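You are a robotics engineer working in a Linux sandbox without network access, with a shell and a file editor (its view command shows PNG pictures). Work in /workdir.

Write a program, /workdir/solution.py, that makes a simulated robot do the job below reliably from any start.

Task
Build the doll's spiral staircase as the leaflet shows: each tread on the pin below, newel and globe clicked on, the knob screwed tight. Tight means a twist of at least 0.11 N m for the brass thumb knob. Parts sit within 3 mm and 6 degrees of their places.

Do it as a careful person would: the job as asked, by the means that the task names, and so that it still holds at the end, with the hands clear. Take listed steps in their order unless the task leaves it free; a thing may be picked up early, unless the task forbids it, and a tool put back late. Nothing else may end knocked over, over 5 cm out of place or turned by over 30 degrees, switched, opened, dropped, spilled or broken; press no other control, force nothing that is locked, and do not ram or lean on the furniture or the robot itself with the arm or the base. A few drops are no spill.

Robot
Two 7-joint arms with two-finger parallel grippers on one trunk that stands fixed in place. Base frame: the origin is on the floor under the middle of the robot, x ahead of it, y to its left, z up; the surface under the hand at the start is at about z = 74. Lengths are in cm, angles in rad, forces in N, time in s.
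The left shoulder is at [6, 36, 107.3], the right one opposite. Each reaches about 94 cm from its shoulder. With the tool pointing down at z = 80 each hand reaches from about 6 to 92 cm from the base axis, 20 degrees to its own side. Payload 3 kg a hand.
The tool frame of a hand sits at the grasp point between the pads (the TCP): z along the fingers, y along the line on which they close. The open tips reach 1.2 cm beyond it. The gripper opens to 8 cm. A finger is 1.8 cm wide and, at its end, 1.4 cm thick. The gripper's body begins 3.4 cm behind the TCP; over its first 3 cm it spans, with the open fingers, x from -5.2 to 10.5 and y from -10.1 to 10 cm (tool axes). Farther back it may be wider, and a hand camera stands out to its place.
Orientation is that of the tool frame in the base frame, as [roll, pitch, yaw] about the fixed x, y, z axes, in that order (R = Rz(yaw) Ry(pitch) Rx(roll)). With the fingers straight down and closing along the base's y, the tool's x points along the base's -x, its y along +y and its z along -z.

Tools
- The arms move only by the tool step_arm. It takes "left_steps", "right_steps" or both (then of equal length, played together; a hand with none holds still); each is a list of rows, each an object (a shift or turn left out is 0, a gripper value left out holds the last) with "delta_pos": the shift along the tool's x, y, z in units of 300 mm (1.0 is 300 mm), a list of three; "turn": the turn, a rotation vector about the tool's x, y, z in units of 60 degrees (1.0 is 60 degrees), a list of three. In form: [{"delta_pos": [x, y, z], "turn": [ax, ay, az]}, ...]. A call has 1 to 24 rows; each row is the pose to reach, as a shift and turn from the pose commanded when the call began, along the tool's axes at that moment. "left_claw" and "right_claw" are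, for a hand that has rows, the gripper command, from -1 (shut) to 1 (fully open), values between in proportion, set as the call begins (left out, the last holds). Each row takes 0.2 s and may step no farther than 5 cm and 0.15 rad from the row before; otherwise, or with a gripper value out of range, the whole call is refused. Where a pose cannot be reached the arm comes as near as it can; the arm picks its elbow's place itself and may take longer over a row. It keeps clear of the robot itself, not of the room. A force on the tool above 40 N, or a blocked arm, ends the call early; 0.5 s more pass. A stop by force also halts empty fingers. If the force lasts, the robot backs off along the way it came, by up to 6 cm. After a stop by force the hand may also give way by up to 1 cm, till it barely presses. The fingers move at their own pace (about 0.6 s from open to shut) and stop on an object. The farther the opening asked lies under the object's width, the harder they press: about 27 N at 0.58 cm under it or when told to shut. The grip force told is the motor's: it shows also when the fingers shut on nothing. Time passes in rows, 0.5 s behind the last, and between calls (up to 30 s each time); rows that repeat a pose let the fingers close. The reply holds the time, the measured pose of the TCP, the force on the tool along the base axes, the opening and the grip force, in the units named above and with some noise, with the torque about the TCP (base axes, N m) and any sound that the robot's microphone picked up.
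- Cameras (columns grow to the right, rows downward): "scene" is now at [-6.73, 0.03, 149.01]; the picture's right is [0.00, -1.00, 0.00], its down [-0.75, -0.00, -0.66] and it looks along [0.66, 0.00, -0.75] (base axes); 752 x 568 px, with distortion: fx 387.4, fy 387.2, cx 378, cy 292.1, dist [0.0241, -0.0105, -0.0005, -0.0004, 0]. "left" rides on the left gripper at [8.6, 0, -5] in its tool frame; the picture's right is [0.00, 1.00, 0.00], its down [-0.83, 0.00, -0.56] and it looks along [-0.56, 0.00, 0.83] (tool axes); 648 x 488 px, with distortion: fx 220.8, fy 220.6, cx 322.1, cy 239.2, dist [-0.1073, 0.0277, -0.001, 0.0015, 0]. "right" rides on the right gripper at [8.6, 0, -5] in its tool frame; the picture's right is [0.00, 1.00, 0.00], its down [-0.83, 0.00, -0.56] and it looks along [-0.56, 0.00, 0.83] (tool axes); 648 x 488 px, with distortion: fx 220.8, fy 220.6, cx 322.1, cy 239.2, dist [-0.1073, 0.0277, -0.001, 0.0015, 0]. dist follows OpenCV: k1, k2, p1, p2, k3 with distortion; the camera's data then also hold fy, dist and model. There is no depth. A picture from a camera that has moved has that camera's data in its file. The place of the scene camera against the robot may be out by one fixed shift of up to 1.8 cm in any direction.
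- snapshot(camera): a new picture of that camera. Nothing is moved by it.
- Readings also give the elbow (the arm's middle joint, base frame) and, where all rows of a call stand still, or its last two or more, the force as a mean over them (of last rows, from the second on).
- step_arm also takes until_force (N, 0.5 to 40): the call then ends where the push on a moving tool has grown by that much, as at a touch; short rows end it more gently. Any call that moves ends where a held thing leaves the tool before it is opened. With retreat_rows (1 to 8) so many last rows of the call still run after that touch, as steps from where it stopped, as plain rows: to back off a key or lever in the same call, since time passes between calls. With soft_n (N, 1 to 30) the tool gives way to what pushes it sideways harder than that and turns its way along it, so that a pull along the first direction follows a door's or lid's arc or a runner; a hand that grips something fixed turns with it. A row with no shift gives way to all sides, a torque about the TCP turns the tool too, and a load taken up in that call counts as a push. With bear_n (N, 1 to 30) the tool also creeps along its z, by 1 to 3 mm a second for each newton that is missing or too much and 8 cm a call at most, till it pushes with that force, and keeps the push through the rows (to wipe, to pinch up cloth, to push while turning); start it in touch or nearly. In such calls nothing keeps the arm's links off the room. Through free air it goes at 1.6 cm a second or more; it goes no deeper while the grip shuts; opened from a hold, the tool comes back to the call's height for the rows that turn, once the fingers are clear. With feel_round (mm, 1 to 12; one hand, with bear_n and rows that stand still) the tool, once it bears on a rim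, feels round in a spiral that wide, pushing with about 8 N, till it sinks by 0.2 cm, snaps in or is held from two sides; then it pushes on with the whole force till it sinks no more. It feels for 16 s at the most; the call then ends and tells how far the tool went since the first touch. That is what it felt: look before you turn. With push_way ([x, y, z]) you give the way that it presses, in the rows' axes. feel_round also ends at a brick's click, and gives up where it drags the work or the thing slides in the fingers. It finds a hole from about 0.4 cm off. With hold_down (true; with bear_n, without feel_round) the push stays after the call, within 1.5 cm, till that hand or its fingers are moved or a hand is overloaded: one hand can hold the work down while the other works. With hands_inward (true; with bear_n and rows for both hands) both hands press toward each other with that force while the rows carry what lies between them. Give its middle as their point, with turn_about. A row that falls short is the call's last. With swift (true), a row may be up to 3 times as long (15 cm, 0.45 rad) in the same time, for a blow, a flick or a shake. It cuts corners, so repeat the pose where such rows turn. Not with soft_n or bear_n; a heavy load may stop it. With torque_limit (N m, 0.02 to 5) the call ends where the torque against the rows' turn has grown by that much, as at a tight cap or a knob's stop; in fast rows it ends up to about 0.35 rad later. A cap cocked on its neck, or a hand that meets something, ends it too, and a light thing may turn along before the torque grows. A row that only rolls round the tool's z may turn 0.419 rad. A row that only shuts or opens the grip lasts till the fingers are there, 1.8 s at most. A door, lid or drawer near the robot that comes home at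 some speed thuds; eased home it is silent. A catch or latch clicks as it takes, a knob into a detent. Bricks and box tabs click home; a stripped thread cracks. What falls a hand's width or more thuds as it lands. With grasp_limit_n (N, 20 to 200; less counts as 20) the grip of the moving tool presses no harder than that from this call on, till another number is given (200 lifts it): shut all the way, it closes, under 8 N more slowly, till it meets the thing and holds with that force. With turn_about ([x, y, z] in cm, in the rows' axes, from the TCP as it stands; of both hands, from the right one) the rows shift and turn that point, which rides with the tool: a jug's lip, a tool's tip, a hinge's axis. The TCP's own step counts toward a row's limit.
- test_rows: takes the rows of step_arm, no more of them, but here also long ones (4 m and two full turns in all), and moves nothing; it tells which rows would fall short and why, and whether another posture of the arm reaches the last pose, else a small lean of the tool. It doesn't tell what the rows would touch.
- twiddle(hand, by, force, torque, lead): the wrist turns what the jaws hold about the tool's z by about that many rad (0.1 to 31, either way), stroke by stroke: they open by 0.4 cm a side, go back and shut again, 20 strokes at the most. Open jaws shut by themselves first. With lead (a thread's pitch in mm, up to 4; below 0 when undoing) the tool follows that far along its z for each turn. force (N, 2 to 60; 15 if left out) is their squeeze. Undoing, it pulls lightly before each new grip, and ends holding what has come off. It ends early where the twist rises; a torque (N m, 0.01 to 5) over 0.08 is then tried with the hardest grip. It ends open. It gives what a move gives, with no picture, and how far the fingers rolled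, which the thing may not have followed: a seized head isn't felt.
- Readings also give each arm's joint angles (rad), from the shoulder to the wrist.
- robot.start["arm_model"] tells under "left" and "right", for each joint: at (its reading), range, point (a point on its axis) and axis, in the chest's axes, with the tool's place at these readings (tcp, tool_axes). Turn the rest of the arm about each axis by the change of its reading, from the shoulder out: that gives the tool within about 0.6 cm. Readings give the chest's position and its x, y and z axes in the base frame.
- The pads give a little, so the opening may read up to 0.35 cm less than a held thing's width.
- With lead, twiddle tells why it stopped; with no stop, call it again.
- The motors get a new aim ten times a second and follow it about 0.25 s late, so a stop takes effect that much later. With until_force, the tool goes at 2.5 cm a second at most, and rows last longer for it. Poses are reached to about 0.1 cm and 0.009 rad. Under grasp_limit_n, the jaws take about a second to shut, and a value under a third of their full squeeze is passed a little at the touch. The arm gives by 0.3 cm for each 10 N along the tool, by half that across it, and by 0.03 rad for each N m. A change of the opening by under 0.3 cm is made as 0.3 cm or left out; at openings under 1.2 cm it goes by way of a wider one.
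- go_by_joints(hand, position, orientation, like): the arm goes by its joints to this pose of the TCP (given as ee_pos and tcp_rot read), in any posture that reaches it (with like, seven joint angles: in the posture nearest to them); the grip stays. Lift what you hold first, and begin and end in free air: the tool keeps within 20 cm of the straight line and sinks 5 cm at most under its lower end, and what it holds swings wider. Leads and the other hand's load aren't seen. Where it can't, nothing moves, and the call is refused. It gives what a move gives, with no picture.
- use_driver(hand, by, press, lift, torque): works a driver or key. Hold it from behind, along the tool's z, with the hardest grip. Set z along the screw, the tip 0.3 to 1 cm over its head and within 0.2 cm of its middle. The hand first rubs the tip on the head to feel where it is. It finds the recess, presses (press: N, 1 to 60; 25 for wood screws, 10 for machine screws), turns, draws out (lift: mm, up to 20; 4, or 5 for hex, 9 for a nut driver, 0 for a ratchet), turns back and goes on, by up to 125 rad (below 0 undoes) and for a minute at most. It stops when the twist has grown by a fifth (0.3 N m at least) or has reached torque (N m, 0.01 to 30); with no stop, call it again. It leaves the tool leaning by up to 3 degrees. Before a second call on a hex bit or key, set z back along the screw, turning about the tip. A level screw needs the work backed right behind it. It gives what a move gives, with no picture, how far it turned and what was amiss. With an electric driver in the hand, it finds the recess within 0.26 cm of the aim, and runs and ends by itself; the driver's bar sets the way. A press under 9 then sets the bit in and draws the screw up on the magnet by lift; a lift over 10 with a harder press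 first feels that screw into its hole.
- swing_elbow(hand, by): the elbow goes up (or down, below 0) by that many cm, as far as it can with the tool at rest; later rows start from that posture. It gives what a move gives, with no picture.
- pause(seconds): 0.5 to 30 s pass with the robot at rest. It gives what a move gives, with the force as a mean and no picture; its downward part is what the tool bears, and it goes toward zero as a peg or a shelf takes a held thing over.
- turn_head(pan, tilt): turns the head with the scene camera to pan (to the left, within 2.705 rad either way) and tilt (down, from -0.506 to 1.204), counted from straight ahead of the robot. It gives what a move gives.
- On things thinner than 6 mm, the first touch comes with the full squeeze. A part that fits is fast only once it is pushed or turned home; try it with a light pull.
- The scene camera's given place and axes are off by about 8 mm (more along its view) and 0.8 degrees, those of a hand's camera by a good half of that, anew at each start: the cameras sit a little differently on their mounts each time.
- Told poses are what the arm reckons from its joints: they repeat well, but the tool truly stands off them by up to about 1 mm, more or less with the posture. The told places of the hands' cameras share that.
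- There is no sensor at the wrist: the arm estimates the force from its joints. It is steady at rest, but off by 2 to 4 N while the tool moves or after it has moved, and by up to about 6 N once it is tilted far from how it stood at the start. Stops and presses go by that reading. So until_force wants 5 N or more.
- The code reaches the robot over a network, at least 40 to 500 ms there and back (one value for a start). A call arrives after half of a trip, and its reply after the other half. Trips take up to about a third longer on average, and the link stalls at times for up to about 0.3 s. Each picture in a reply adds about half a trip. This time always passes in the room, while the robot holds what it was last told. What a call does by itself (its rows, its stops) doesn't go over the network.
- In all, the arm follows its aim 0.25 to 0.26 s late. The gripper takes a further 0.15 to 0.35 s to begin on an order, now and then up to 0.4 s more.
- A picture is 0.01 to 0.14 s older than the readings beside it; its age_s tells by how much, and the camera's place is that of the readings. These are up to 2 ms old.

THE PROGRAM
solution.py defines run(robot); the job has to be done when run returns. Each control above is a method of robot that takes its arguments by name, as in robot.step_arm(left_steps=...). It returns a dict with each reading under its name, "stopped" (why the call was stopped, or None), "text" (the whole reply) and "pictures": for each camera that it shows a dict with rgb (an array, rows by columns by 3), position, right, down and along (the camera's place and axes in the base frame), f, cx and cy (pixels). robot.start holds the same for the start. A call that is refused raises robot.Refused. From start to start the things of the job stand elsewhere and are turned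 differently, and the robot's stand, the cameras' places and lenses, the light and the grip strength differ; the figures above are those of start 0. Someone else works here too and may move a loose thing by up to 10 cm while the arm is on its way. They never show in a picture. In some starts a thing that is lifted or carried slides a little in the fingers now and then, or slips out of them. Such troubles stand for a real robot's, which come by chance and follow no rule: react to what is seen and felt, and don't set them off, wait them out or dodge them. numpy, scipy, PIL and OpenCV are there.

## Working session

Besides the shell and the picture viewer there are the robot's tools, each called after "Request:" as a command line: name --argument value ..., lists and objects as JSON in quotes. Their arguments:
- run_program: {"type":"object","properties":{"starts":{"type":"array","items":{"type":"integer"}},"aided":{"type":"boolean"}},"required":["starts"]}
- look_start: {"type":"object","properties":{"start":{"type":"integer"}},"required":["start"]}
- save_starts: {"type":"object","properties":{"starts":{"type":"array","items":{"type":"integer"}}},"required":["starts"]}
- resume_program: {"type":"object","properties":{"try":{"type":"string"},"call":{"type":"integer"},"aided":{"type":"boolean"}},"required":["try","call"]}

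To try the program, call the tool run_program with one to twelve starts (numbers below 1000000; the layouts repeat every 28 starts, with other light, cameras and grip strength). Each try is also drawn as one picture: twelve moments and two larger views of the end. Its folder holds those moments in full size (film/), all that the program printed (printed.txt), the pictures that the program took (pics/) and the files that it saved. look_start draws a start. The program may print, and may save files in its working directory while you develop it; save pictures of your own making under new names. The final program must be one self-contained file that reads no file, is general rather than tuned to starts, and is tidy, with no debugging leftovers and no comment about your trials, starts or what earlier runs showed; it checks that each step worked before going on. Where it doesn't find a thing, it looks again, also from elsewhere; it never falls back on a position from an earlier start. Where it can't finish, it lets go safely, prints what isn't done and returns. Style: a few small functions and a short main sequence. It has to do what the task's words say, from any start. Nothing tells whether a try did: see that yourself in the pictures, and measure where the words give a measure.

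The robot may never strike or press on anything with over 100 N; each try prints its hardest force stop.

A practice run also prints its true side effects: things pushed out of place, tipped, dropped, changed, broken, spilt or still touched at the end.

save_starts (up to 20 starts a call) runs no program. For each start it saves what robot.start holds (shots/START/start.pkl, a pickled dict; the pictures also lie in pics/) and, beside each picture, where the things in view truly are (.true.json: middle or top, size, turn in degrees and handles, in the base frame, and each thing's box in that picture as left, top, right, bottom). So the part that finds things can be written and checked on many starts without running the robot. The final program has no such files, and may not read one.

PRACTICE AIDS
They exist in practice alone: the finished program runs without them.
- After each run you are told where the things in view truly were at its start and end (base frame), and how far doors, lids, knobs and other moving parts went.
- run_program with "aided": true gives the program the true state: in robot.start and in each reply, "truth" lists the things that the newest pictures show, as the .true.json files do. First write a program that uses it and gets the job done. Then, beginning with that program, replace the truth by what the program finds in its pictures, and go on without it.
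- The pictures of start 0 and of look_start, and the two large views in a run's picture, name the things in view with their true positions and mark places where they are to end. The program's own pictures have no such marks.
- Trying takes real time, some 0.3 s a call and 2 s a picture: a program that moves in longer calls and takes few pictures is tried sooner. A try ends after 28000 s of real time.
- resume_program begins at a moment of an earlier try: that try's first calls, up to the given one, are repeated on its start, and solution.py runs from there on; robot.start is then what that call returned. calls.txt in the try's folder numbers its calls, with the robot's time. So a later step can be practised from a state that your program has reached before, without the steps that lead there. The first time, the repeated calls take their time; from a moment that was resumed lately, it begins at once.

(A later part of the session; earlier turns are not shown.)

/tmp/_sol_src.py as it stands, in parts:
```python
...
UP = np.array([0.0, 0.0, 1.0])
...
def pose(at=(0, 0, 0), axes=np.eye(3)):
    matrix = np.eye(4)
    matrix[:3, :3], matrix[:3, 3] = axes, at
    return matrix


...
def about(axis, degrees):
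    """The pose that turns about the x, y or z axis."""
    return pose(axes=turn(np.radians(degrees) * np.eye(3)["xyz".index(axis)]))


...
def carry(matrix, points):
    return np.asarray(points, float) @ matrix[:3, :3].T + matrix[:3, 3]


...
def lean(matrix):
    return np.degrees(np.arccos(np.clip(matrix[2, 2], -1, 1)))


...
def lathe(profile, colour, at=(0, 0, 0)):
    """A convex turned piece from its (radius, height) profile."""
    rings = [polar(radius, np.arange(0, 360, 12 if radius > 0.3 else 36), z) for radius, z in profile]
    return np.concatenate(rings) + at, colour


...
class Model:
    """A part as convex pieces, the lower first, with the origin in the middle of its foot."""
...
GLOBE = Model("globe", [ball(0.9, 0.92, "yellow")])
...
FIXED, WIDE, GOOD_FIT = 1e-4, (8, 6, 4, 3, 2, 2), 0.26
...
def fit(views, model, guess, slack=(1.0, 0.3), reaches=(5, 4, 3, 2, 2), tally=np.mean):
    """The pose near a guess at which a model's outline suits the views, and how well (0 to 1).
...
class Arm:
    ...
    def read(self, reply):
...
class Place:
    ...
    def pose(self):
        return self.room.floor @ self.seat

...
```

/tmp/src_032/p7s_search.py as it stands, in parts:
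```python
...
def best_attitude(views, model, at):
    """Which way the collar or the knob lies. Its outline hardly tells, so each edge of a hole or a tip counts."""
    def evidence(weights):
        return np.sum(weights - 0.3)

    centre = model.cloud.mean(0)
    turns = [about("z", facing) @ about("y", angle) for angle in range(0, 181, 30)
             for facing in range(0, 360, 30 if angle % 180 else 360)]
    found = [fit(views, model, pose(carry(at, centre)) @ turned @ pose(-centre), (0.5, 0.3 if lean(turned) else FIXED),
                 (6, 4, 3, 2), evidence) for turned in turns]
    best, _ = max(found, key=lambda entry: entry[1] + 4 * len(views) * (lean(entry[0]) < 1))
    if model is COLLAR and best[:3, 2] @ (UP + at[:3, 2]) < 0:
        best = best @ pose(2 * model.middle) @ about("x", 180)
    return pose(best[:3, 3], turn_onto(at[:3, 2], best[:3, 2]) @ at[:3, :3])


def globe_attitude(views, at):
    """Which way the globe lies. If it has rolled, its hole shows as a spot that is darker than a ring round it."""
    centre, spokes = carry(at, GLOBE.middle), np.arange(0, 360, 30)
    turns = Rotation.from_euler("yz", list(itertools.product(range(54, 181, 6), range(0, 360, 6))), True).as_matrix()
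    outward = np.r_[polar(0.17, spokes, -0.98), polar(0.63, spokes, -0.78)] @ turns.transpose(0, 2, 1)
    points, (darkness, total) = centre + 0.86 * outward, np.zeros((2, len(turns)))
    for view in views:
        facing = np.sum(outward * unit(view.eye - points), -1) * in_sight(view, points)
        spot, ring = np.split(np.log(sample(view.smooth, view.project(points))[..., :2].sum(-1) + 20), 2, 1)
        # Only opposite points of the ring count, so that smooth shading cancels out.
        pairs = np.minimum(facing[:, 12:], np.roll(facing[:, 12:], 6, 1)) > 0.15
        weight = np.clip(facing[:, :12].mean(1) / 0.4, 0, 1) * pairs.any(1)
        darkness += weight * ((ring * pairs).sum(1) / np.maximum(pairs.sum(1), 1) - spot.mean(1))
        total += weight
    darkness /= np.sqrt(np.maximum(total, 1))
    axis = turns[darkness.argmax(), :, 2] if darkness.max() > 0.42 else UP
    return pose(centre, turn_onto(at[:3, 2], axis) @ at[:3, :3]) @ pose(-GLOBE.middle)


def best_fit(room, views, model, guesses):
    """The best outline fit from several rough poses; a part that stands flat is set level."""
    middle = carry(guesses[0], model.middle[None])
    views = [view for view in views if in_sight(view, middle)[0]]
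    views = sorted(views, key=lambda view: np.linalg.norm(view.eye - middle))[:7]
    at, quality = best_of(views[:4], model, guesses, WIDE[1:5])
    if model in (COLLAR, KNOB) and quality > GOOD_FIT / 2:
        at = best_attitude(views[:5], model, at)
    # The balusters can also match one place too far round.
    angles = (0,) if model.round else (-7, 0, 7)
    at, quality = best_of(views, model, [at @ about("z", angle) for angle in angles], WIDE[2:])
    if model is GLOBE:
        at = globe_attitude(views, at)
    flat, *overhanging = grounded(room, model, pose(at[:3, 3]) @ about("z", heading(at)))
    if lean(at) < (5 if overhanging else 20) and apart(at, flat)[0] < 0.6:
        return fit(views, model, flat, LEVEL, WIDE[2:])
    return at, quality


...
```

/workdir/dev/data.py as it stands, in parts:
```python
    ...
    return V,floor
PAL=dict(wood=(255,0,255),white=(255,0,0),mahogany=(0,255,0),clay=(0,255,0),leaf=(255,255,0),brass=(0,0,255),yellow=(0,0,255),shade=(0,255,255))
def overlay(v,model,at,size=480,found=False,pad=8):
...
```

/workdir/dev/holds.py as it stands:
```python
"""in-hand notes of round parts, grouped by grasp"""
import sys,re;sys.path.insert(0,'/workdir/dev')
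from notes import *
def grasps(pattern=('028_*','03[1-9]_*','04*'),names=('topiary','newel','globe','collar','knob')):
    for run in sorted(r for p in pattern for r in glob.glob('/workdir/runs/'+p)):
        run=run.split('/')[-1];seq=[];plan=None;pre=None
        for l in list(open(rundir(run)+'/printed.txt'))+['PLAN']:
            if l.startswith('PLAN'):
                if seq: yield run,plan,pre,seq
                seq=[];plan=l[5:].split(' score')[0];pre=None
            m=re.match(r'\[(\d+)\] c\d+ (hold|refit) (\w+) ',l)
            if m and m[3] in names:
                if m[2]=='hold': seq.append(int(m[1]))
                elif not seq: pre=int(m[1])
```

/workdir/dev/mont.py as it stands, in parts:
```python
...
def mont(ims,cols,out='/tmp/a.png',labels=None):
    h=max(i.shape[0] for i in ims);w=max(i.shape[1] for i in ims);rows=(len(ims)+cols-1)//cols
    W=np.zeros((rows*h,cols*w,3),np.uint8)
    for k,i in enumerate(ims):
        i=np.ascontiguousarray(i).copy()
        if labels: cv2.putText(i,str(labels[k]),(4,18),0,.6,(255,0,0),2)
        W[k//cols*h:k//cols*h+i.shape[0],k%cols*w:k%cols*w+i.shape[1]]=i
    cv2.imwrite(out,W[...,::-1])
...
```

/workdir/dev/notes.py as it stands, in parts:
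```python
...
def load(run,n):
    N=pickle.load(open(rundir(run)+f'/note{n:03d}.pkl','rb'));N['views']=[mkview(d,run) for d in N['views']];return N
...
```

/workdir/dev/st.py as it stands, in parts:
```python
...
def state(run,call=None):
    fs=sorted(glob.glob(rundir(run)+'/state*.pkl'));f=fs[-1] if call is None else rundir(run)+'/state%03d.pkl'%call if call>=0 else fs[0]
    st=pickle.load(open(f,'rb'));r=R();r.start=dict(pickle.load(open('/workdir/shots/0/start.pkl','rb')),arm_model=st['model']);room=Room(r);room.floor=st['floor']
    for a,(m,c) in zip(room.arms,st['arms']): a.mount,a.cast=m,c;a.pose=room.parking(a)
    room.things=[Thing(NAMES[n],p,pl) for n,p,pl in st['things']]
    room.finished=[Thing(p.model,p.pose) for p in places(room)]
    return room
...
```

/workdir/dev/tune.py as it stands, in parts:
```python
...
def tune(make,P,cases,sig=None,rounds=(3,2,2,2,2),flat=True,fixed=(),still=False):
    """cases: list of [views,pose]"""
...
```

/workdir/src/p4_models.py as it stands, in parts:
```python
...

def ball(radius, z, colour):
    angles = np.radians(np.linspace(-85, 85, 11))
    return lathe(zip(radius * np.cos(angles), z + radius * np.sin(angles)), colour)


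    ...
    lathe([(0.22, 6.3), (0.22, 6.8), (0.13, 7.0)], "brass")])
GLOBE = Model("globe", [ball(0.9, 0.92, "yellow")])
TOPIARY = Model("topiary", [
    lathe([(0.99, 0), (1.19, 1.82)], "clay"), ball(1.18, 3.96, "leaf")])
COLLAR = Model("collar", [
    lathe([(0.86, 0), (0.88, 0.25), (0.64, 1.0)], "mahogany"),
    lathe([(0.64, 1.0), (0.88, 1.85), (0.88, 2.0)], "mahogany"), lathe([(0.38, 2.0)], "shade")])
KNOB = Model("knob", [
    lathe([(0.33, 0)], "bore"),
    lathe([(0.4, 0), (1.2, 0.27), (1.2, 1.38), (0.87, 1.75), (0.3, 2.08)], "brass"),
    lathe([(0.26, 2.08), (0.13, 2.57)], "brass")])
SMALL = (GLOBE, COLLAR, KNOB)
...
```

View /tmp/a.png

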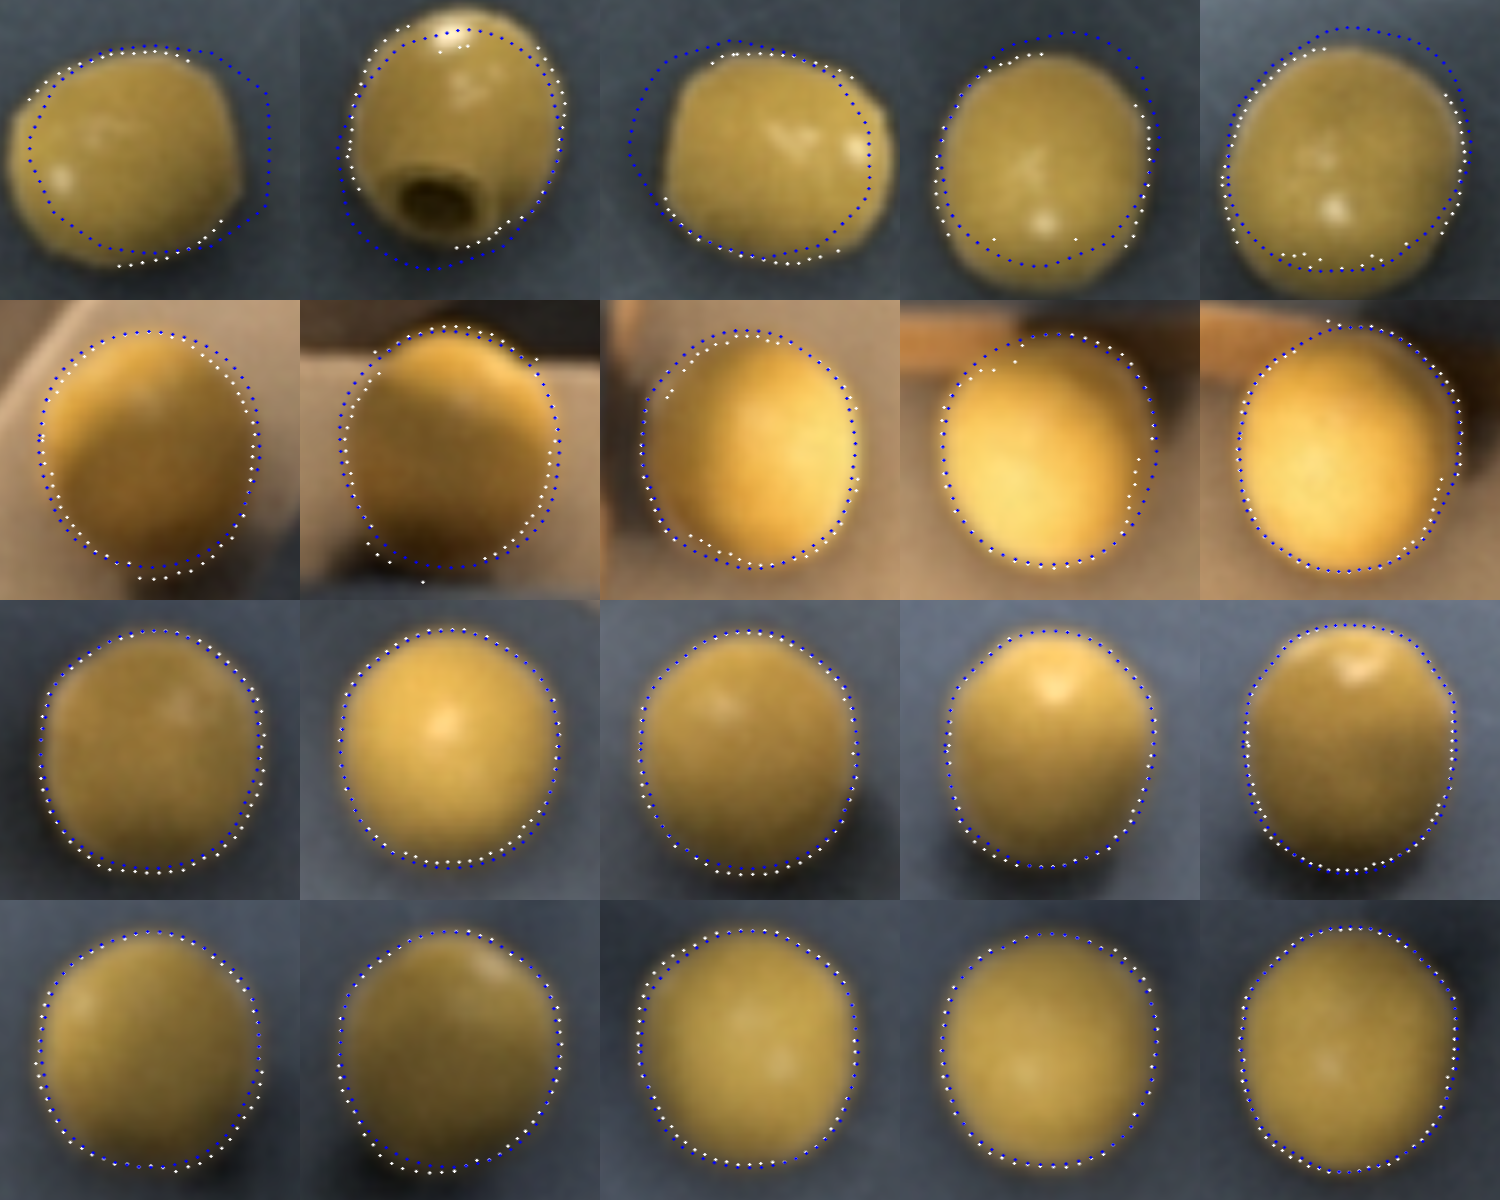

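```bash
cd /workdir; cat > /tmp/g3.py <<'E'
import sys;sys.path.insert(0,'/workdir/dev')
from holds import *
from tune import tune
sets=[]
for run,plan,pre,seq in grasps(pattern=('03[12]_*',),names=('globe',)):
    if not pre: continue
    try: N=load(run,pre)
    except KeyError: continue
    sets.append((run[-2:],pre,N['views'],N['at']))
for run,n in (('032_start68',13),('032_start68',48),('032_start86',30),('032_start86',35),('032_start86',16)):
    N=load(run,n);sets.append((run[-2:],n,N['views'],N['at']))
def make(r0,r1,z1,r2,z2,r3,z3,r4,z4,z5): return Model('g',[lathe([(r0,0),(r1,z1),(r2,z2),(r3,z3),(r4,z4),(.1,z5)],'yellow')])
P=dict(r0=.52,r1=.78,z1=.45,r2=.84,z2=.92,r3=.79,z3=1.3,r4=.52,z4=1.68,z5=1.87)
cases=[[v,pose(carry(at,GLOBE.middle)-GLOBE.middle) if r=='68' else at] for r,n,v,at in sets if len(v)==5 and (r,n)!=('86',17)]
cases+=[[v,at.copy()] for v,at in cases if lean(at)>1]*1
P=tune(make,P,cases,flat=False,rounds=(3,2,2,2,2,2));m=make(**P)
def evidence(w): return np.sum(w-.3)
for r,n,views,at in sets:
    c=carry(at,GLOBE.middle)
    turns=[about('z',f)@about('y',a) for a in range(0,181,30) for f in range(0,360,45 if a%180 else 360)]
    found=[fit(views,m,pose(c)@t@pose(-m.middle),(.3,.4 if lean(t) else FIXED),(3,2,2,2)) for t in turns]
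    b=sorted(found,key=lambda f:-f[1])
    alt=next(f for f in b if f[0][:3,2]@b[0][0][:3,2]<.8)
    print(r,n,len(views),'old',round(lean(at)),at[:3,2].round(2),'| upright %.2f best %.2f L%.0f'%(found[0][1],b[0][1],lean(b[0][0])),b[0][0][:3,2].round(2),'alt %.2f L%.0f'%(alt[1],lean(alt[0])),flush=True)
E
OMP_NUM_THREADS=1 python /tmp/g3.py
```

```text
rms 0.2606689771460637 q 0.6991115485414473 2781
r0=0.503±0.018  r1=0.771±0.010  z1=0.363±0.026  r2=0.846±0.005  z2=0.785±0.042  r3=0.806±0.007  z3=1.241±0.023  r4=0.544±0.018  z4=1.635±0.024  z5=1.820±0.024
40 17 3 old 0 [ 0. -0.  1.] | upright 0.71 best 0.71 L3 [-0.02 -0.04  1.  ] alt 0.71 L173
42 36 3 old 0 [-0. -0.  1.] | upright 0.79 best 0.79 L7 [-0.09  0.07  0.99] alt 0.78 L176
51 13 3 old 0 [-0.  0.  1.] | upright 0.73 best 0.74 L2 [-0.01  0.03  1.  ] alt 0.74 L176
58 17 3 old 0 [-0.  0.  1.] | upright 0.45 best 0.54 L50 [ 0.7  -0.3   0.65] alt 0.54 L127
58 24 3 old 0 [0. 0. 1.] | upright 0.50 best 0.78 L53 [-0.6  -0.52  0.6 ] alt 0.77 L130
58 29 3 old 0 [-0. -0.  1.] | upright 0.78 best 0.79 L176 [-0.05 -0.04 -1.  ] alt 0.78 L3
58 33 3 old 0 [-0. -0.  1.] | upright 0.76 best 0.76 L0 [0. 0. 1.] alt 0.75 L179
58 44 3 old 0 [0. 0. 1.] | upright 0.78 best 0.78 L1 [-0.01  0.02  1.  ] alt 0.78 L178
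58 48 3 old 0 [-0. -0.  1.] | upright 0.80 best 0.80 L6 [-0.02  0.1   0.99] alt 0.79 L175
59 13 3 old 0 [ 0. -0.  1.] | upright 0.79 best 0.80 L4 [-0.06 -0.01  1.  ] alt 0.79 L177
59 26 3 old 0 [-0.  0.  1.] | upright 0.76 best 0.77 L2 [-0.04  0.01  1.  ] alt 0.77 L176
59 33 3 old 0 [0. 0. 1.] | upright 0.52 best 0.80 L96 [-0.81 -0.57 -0.1 ] alt 0.76 L98
59 40 3 old 0 [-0.  0.  1.] | upright 0.63 best 0.79 L93 [ 0.25  0.97 -0.06] alt 0.74 L84
59 47 3 old 0 [-0. -0.  1.] | upright 0.55 best 0.77 L92 [-0.99  0.1  -0.03] alt 0.71 L87
59 54 3 old 0 [-0. -0.  1.] | upright 0.55 best 0.80 L93 [ 0.03 -1.   -0.05] alt 0.78 L88
59 62 3 old 0 [ 0. -0.  1.] | upright 0.43 best 0.76 L93 [ 0.79 -0.61 -0.05] alt 0.75 L86
63 14 3 old 0 [0. 0. 1.] | upright 0.78 best 0.78 L1 [0.01 0.   1.  ] alt 0.78 L179
68 50 5 old 84 [-0.99  0.1   0.1 ] | upright 0.46 best 0.47 L7 [-0.01 -0.11  0.99] alt 0.46 L176
70 22 5 old 0 [-0.  0.  1.] | upright 0.66 best 0.66 L1 [ 0.01 -0.    1.  ] alt 0.65 L173
73 21 5 old 0 [ 0. -0.  1.] | upright 0.77 best 0.77 L0 [ 0. -0.  1.] alt 0.77 L178
79 13 5 old 0 [0. 0. 1.] | upright 0.81 best 0.81 L178 [ 0.02 -0.02 -1.  ] alt 0.81 L2
81 13 5 old 0 [ 0. -0.  1.] | upright 0.75 best 0.76 L5 [-0.08  0.05  1.  ] alt 0.75 L176
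86 17 5 old 0 [ 0. -0.  1.] | upright 0.49 best 0.61 L76 [-0.9   0.36  0.25] alt 0.57 L111
86 36 5 old 102 [-0.73  0.65 -0.21] | upright 0.52 best 0.73 L95 [-0.7   0.71 -0.08] alt 0.69 L93
86 41 5 old 0 [-0.  0.  1.] | upright 0.66 best 0.68 L173 [ 0.12  0.   -0.99] alt 0.68 L7
87 19 5 old 0 [0. 0. 1.] | upright 0.68 best 0.68 L0 [-0. -0.  1.] alt 0.68 L178
68 13 4 old 84 [-0.99  0.1   0.1 ] | upright 0.46 best 0.47 L169 [ 0.2   0.   -0.98] alt 0.46 L9
68 48 4 old 84 [-0.97  0.21  0.1 ] | upright 0.43 best 0.44 L172 [ 0.07  0.12 -0.99] alt 0.44 L10
86 30 2 old 102 [-0.65  0.73 -0.21] | upright 0.48 best 0.65 L95 [-0.72  0.68 -0.09] alt 0.65 L46
86 35 4 old 102 [-0.73  0.65 -0.21] | upright 0.55 best 0.77 L94 [-0.69  0.72 -0.07] alt 0.74 L99
86 16 4 old 0 [ 0. -0.  1.] | upright 0.50 best 0.68 L73 [-0.88  0.38  0.29] alt 0.62 L102
```

```bash
cd /workdir; python - <<'E'
import re
def sub(f,a,b):
    s=open(f).read();assert s.count(a)==1,(f,a,s.count(a));open(f,'w').write(s.replace(a,b))
sub('src/p4_models.py','GLOBE = Model("globe", [ball(0.9, 0.92, "yellow")])','''GLOBE = Model("globe", [
    lathe([(0.29, 0)], "bore"),
    lathe([(0.5, 0), (0.77, 0.36), (0.85, 0.79), (0.81, 1.24), (0.54, 1.64), (0.1, 1.82)], "yellow")])''')
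s=open('src/p7s_search.py').read()
i=s.index('def globe_attitude');j=s.index('def best_fit')
s=s[:i]+s[j:]
s=s.replace('''    if model is GLOBE:
        at = globe_attitude(views, at)
''','').replace("if model in (COLLAR, KNOB) and quality","if model in SMALL and quality")
s=s.replace('''"""Which way the collar or the knob lies. Its outline''','''"""Which way a small part lies. Its outline''')
s=s.replace('''    if model is COLLAR and best[:3, 2] @ (UP + at[:3, 2]) < 0:
''','''    # The collar is alike at both ends, and the globe cannot rest on its top.
    if model is COLLAR and best[:3, 2] @ (UP + at[:3, 2]) < 0 or model is GLOBE and lean(best) > 120:
''')
open('src/p7s_search.py','w').write(s)
s=open('src/p4_models.py').read()
s=s.replace('''def ball(radius, z, colour):
    angles = np.radians(np.linspace(-85, 85, 11))
    return lathe(zip(radius * np.cos(angles), z + radius * np.sin(angles)), colour)
''','''def ball(radius, z, colour):
    angles = np.radians(np.linspace(-85, 85, 11))
    return lathe(zip(radius * np.cos(angles), z + radius * np.sin(angles)), colour)
''')
open('src/p4_models.py','w').write(s)
E
cat > /tmp/g4.py <<'E'
import sys;sys.path.insert(0,'/workdir/dev')
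from holds import *
from st import state
sets=[]
for run,plan,pre,seq in grasps(pattern=('03[12]_*',),names=('globe',)):
    if not pre: continue
    try: N=load(run,pre)
    except KeyError: continue
    sets.append((run,pre,N['views'],N['at']))
for run,n in (('032_start68',13),('032_start68',48),('032_start86',30),('032_start86',35),('032_start86',16)):
    N=load(run,n);sets.append((run,n,N['views'],N['at']))
ims=[];L=[]
for r,n,views,at in sets:
    room=state(r,-1);t=time.time()
    b,q=best_fit(room,views,GLOBE,[pose(carry(at,GLOBE.middle)-GLOBE.middle)])
    print(r[-2:],n,len(views),'q %.2f L%.0f'%(q,lean(b)),b[:3,2].round(2),b[:3,3].round(2),'%.1fs'%(time.time()-t),flush=True)
    if lean(b)>1 and len(ims)<36:
        for v in views[:3]: ims.append(overlay(v,GLOBE,b,210,pad=4));L.append(f'{r[-2:]} {n}')
mont(ims,9,labels=L)
E
sed -i 's/shade=(0,255,255))/shade=(0,255,255),bore=(0,255,255))/' dev/data.py; OMP_NUM_THREADS=1 python /tmp/g4.py
```

```text
40 17 3 q 0.71 L0 [ 0. -0.  1.] [ 52.84 -13.08  74.11] 1.3s
42 36 3 q 0.78 L0 [-0.  0.  1.] [ 68.98 -39.31  74.97] 1.3s
51 13 3 q 0.73 L0 [0. 0. 1.] [41.98 -8.9  75.  ] 1.2s
58 17 3 q 0.52 L86 [-0.9   0.42  0.08] [43.81 10.74 74.83] 1.2s
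58 24 3 q 0.78 L53 [-0.6  -0.52  0.61] [50.41  2.32 75.4 ] 1.2s
58 29 3 q 0.78 L0 [0. 0. 1.] [49.95  1.36 74.98] 1.3s
58 33 3 q 0.75 L0 [-0.  0.  1.] [50.11  1.83 74.99] 1.4s
58 44 3 q 0.78 L0 [0. 0. 1.] [49.87  2.03 74.98] 1.3s
58 48 3 q 0.80 L0 [-0.  0.  1.] [50.11  2.5  74.96] 1.3s
59 13 3 q 0.79 L0 [-0. -0.  1.] [43.7   6.81 75.03] 1.4s
59 26 3 q 0.76 L0 [-0.  0.  1.] [44.71 31.08 75.02] 1.3s
59 33 3 q 0.81 L97 [-0.83 -0.55 -0.12] [44.18 32.4  75.97] 1.3s
59 40 3 q 0.75 L95 [ 0.27  0.96 -0.08] [44.46 29.82 75.93] 1.3s
59 47 3 q 0.69 L98 [-0.98  0.11 -0.14] [46.37 30.98 76.01] 1.2s
59 54 3 q 0.73 L97 [ 0.   -0.99 -0.12] [44.3  31.74 76.04] 1.2s
59 62 3 q 0.74 L96 [ 0.83 -0.54 -0.11] [43.59 31.29 75.94] 1.2s
63 14 3 q 0.78 L0 [ 0. -0.  1.] [61.36 -8.76 75.  ] 1.3s
68 50 5 q 0.45 L0 [ 0. -0.  1.] [ 52.85 -13.01  74.1 ] 2.1s
70 22 5 q 0.66 L0 [0. 0. 1.] [ 69.03 -39.24  75.04] 2.1s
73 21 5 q 0.77 L0 [ 0. -0.  1.] [62.09 -9.84 75.04] 2.2s
79 13 5 q 0.80 L0 [-0.  0.  1.] [42.07 -8.97 75.03] 2.2s
81 13 5 q 0.75 L0 [-0.  0.  1.] [ 57.19 -16.7   75.01] 2.3s
86 17 5 q 0.61 L76 [-0.89  0.39  0.25] [43.78 10.77 74.74] 2.1s
86 36 5 q 0.73 L98 [-0.72  0.68 -0.14] [ 54.45 -22.59  75.94] 2.1s
86 41 5 q 0.68 L7 [-0.11  0.05  0.99] [57.78  4.56 82.81] 2.1s
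87 19 5 q 0.68 L0 [0. 0. 1.] [43.7  6.8 75. ] 2.1s
68 13 4 q 0.46 L0 [0. 0. 1.] [ 52.85 -13.    74.08] 1.7s
68 48 4 q 0.43 L0 [0. 0. 1.] [ 52.79 -13.03  74.09] 1.6s
86 30 2 q 0.66 L97 [-0.72  0.68 -0.11] [ 54.46 -22.57  76.01] 0.8s
86 35 4 q 0.76 L98 [-0.7   0.7  -0.14] [ 54.44 -22.6   75.94] 1.6s
86 16 4 q 0.68 L76 [-0.89  0.39  0.24] [43.79 10.77 74.73] 1.6s
```

View /tmp/a.png

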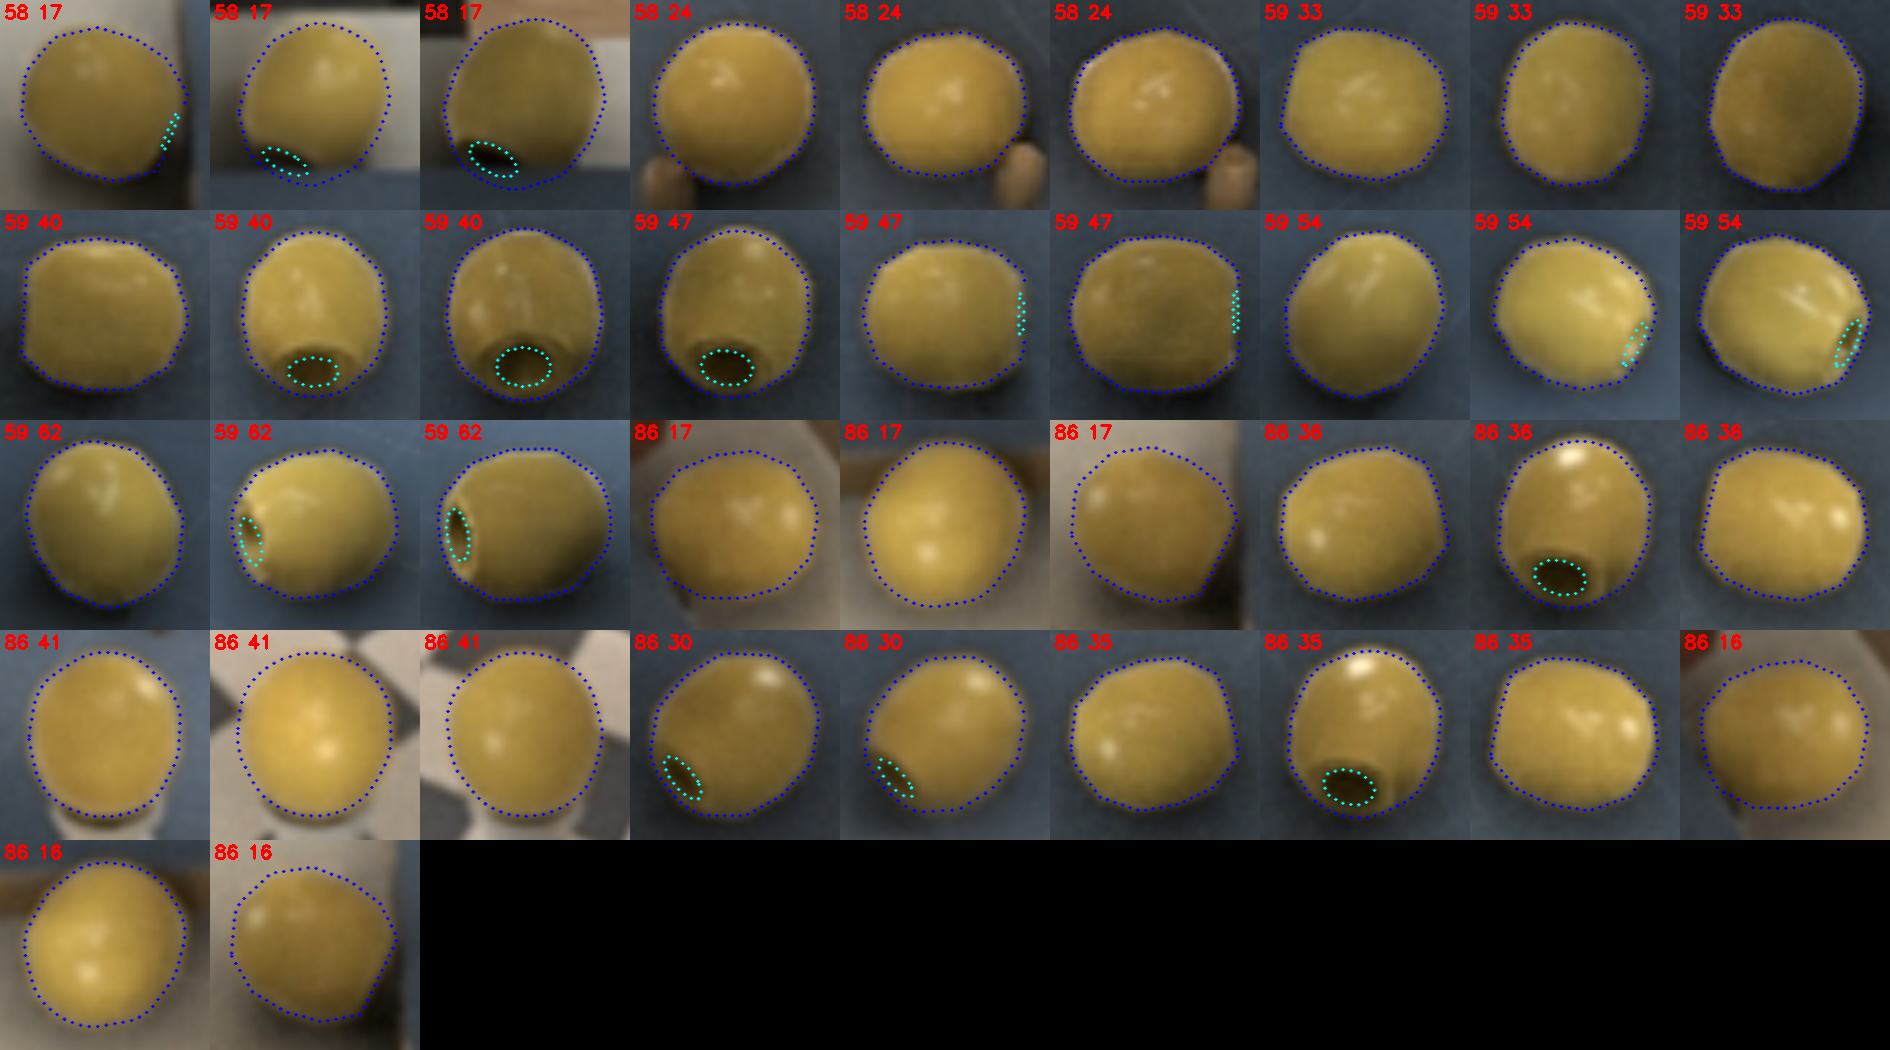

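```bash
cd /workdir; for r in runs/028_* runs/031_start{40,42,51,63} runs/032_*; do echo "== $r"; awk '/^PLAN/{f=($3=="globe" && $5!="STOPOVER")} f' $r/printed.txt | grep -E "hold|FELT|snap|look_at" | sed -E 's/.*(hold|guide) \w+ (.*) w (.*)/\3/; s/.*went since the first touch//; s/.*look_at_guide.* d /   guide d /' | cut -c1-75 | head -9; done
```

```text
== runs/028_start31
[-8.54, 5.43, 7.89, -0.0, -0.0, 15.0] g 1.54
   guide d [ 0.02 -0.03  0.01] [ 0.  0. -0.] q 0.60
   SOUND 125 ['heard: snap']
: [0.08, 0.13, -0.16]'] [47.87  9.75 84.06] 1.52
[-7.53, 2.73, 6.35, 0.1, -0.1, 14.7] g 1.52
== runs/028_start33
[-6.97, -0.36, 7.82, -0.2, -0.2, -165.0] g 1.55
   guide d [ 0.09 -0.02  0.01] [0. 0. 0.] q 0.40
: [-0.1, -0.1, -0.08]'] [62.73 -0.43 84.2 ] 1.52
[-7.69, 2.49, 6.38, 0.1, -0.1, -165.0] g 1.52
   SOUND 128 ['heard: snap']
: [0.05, 0.08, -0.11]'] [62.77 -0.36 84.1 ] 1.52
[-7.66, 2.54, 6.27, -0.4, 0.3, -165.4] g 1.52
== runs/028_start35
[-10.6, 1.84, 7.76, 0.2, 0.1, 105.0] g 1.56
   guide d [-0.   -0.03 -0.  ] [-0. -0.  0.] q 0.39
   SOUND 119 ['heard: snap']
: [-0.1, 0.05, -0.11]'] [67.61  4.58 84.07] 1.53
[-7.75, 2.57, 6.26, -0.8, -1.3, 105.3] g 1.53
== runs/028_start38
[-8.5, -0.36, 7.78, -0.1, -0.1, 165.0] g 1.55
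   guide d [ 0.03  0.01 -0.02] [ 0.  0. -0.] q 0.42
: [-0.07, -0.06, -0.03]'] [52.76  4.57 84.16] 1.55
[-7.75, 2.54, 6.4, -0.1, -0.2, 165.3] g 1.55
: [-0.07, -0.04, 0.0]'] [52.72  4.52 84.16] 1.55
[-7.79, 2.49, 6.41, -0.0, -0.5, 165.5] g 1.55
[-8.04, 2.3, 7.22, -0.0, -0.3, 165.5] g 1.55
   SOUND 214 ['heard: snap']
: [-0.14, 0.1, -0.11]'] [52.7   4.68 84.04] 1.55
== runs/031_start40
[-8.51, -0.36, 7.79, -0.3, -0.1, 165.2] g 1.49
   guide d [-0.06 -0.03 -0.01] [-0. -0. -0.] q 0.44
: [-0.19, -0.15, 0.01]'] [67.61 -5.51 84.17] 1.49
[-7.9, 2.46, 6.35, 0.1, -0.4, 165.2] g 1.49
: [0.4, 0.18, -0.02]'] [67.99 -5.37 84.15] 1.49
[-7.53, 2.6, 6.33, -0.6, 0.3, 164.9] g 1.49
[-7.22, 2.49, 7.15, -0.6, 0.1, 164.8] g 1.49
: [-0.1, -0.01, 0.0]'] [67.67 -5.4  84.15] 1.49
[-7.84, 2.6, 6.31, 0.2, 0.0, 164.8] g 1.49
== runs/031_start42
[-8.56, 5.54, 7.74, -0.1, -0.3, 15.1] g 1.5
   guide d [-0.07 -0.01 -0.02] [ 0.  0. -0.] q 0.63
: [-0.09, -0.48, -0.03]'] [67.32 -0.99 84.46] 1.5
[-7.84, 2.16, 6.33, 0.6, -0.4, 14.3] g 1.5
: [-0.55, -0.22, 0.0]'] [66.79 -1.24 84.45] 1.5
[-8.37, 1.86, 6.33, -1.0, -0.2, 10.2] g 1.5
[-8.57, 1.97, 7.01, -1.1, 0.2, 10.2] g 1.5
: [0.56, 0.08, -0.65]'] [67.96 -0.46 83.95] 1.5
[-7.18, 2.66, 5.85, -0.5, -1.0, 15.6] g 1.5
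== runs/031_start51
[-8.45, -0.27, 7.88, -0.1, 0.0, 164.7] g 1.51
   guide d [-0.03  0.01  0.02] [-0. -0. -0.] q 0.41
: [0.06, -0.37, -0.01]'] [47.79  4.29 84.24] 1.51
[-7.61, 2.33, 6.33, 0.8, -0.3, 164.7] g 1.51
: [-0.37, 0.13, -0.03]'] [47.42  4.43 84.19] 1.5
[-7.97, 2.46, 6.32, 0.4, -0.8, 164.0] g 1.5
[-8.14, 2.34, 6.93, 0.1, -0.4, 164.1] g 1.5
   SOUND 122 ['heard: snap']
: [-0.22, -0.25, -0.68]'] [47.51  4.45 84.09] 1.5
== runs/031_start63
[-9.23, -0.02, 7.94, -0.1, -0.1, 149.9] g 1.56
   guide d [-0.01  0.02 -0.01] [ 0.  0. -0.] q 0.39
   SOUND 172 ['heard: snap']
: [-0.13, 0.11, -0.7]'] [67.77  4.64 84.37] 1.56
[-7.77, 2.65, 6.31, -0.4, -0.5, 150.0] g 1.56
== runs/032_start68
[-10.63, 2.14, 7.72, 0.1, -0.1, 100.1] g 1.54
   guide d [-0.01  0.03 -0.03] [-0. -0.  0.] q 0.46
[-7.74, 2.57, 6.85, 0.1, -0.2, 100.4] g 1.54
: [0.51, 0.09, -0.97]'] [67.99 -4.15 83.21] 1.48
[-7.21, 2.58, 5.91, -2.8, 0.6, 99.4] g 1.48
[-7.11, 2.63, 7.08, -2.8, 0.6, 99.5] g 1.48
[-7.71, 2.54, 6.3, -0.3, 0.1, 100.3] g 1.48
== runs/032_start70
[-5.8, 0.3, 7.77, -0.3, -0.1, -140.3] g 1.5
   guide d [-0.07  0.02  0.05] [0. 0. 0.] q 0.40
[-7.78, 2.58, 6.42, 0.2, -0.1, -140.3] g 1.5
   SOUND 232 ['heard: snap']
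== runs/032_start73
[-9.25, -0.03, 7.78, 0.1, -0.0, 150.0] g 1.54
   guide d [-0.01  0.04  0.01] [ 0.  0. -0.] q 0.34
[-7.69, 2.63, 6.34, -0.1, -0.1, 150.0] g 1.54
   SOUND 172 ['heard: snap']
== runs/032_start76
== runs/032_start79
[-6.71, -0.21, 7.69, -0.0, 0.0, -160.0] g 1.52
   guide d [0.   0.03 0.  ] [-0.  0. -0.] q 0.44
[-7.7, 2.63, 6.33, -0.0, -0.0, -160.0] g 1.52
   SOUND 123 ['heard: snap']
== runs/032_start81
[-9.28, -0.02, 7.8, 0.1, 0.2, 150.1] g 1.55
   guide d [ 0.06 -0.02 -0.04] [ 0. -0.  0.] q 0.39
[-7.64, 2.63, 6.32, -0.0, -0.3, 150.1] g 1.55
   SOUND 139 ['heard: snap']
== runs/032_start86
[-7.92, 5.69, 7.78, 0.3, -0.2, -40.1] g 1.51
   guide d [-0.05 -0.01  0.  ] [ 0. -0. -0.] q 0.51
[-7.69, 2.63, 6.98, 0.1, -0.1, -40.2] g 1.51
: [0.98, -1.57, -5.07]'] [58.54  3.19 80.19] 1.51
[-6.75, 1.13, 1.9, 2.4, 0.3, -40.6] g 1.51
[-6.76, 1.16, 3.03, 2.4, 0.3, -40.6] g 1.51
[-6.78, 1.24, 3.55, 1.9, 0.2, -40.7] g 1.51
: [0.83, -1.19, -0.34]'] [59.34  2.18 79.83] 1.51
[-5.96, 0.09, 1.51, 1.8, 0.3, -40.6] g 1.51
== runs/032_start87
[-6.55, 5.38, 7.8, -0.1, -0.2, -69.8] g 1.51
   guide d [-0.03  0.01  0.01] [ 0. -0. -0.] q 0.40
[-7.72, 2.62, 6.28, -0.1, -0.1, -70.3] g 1.51
   SOUND 213 ['heard: snap']
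```

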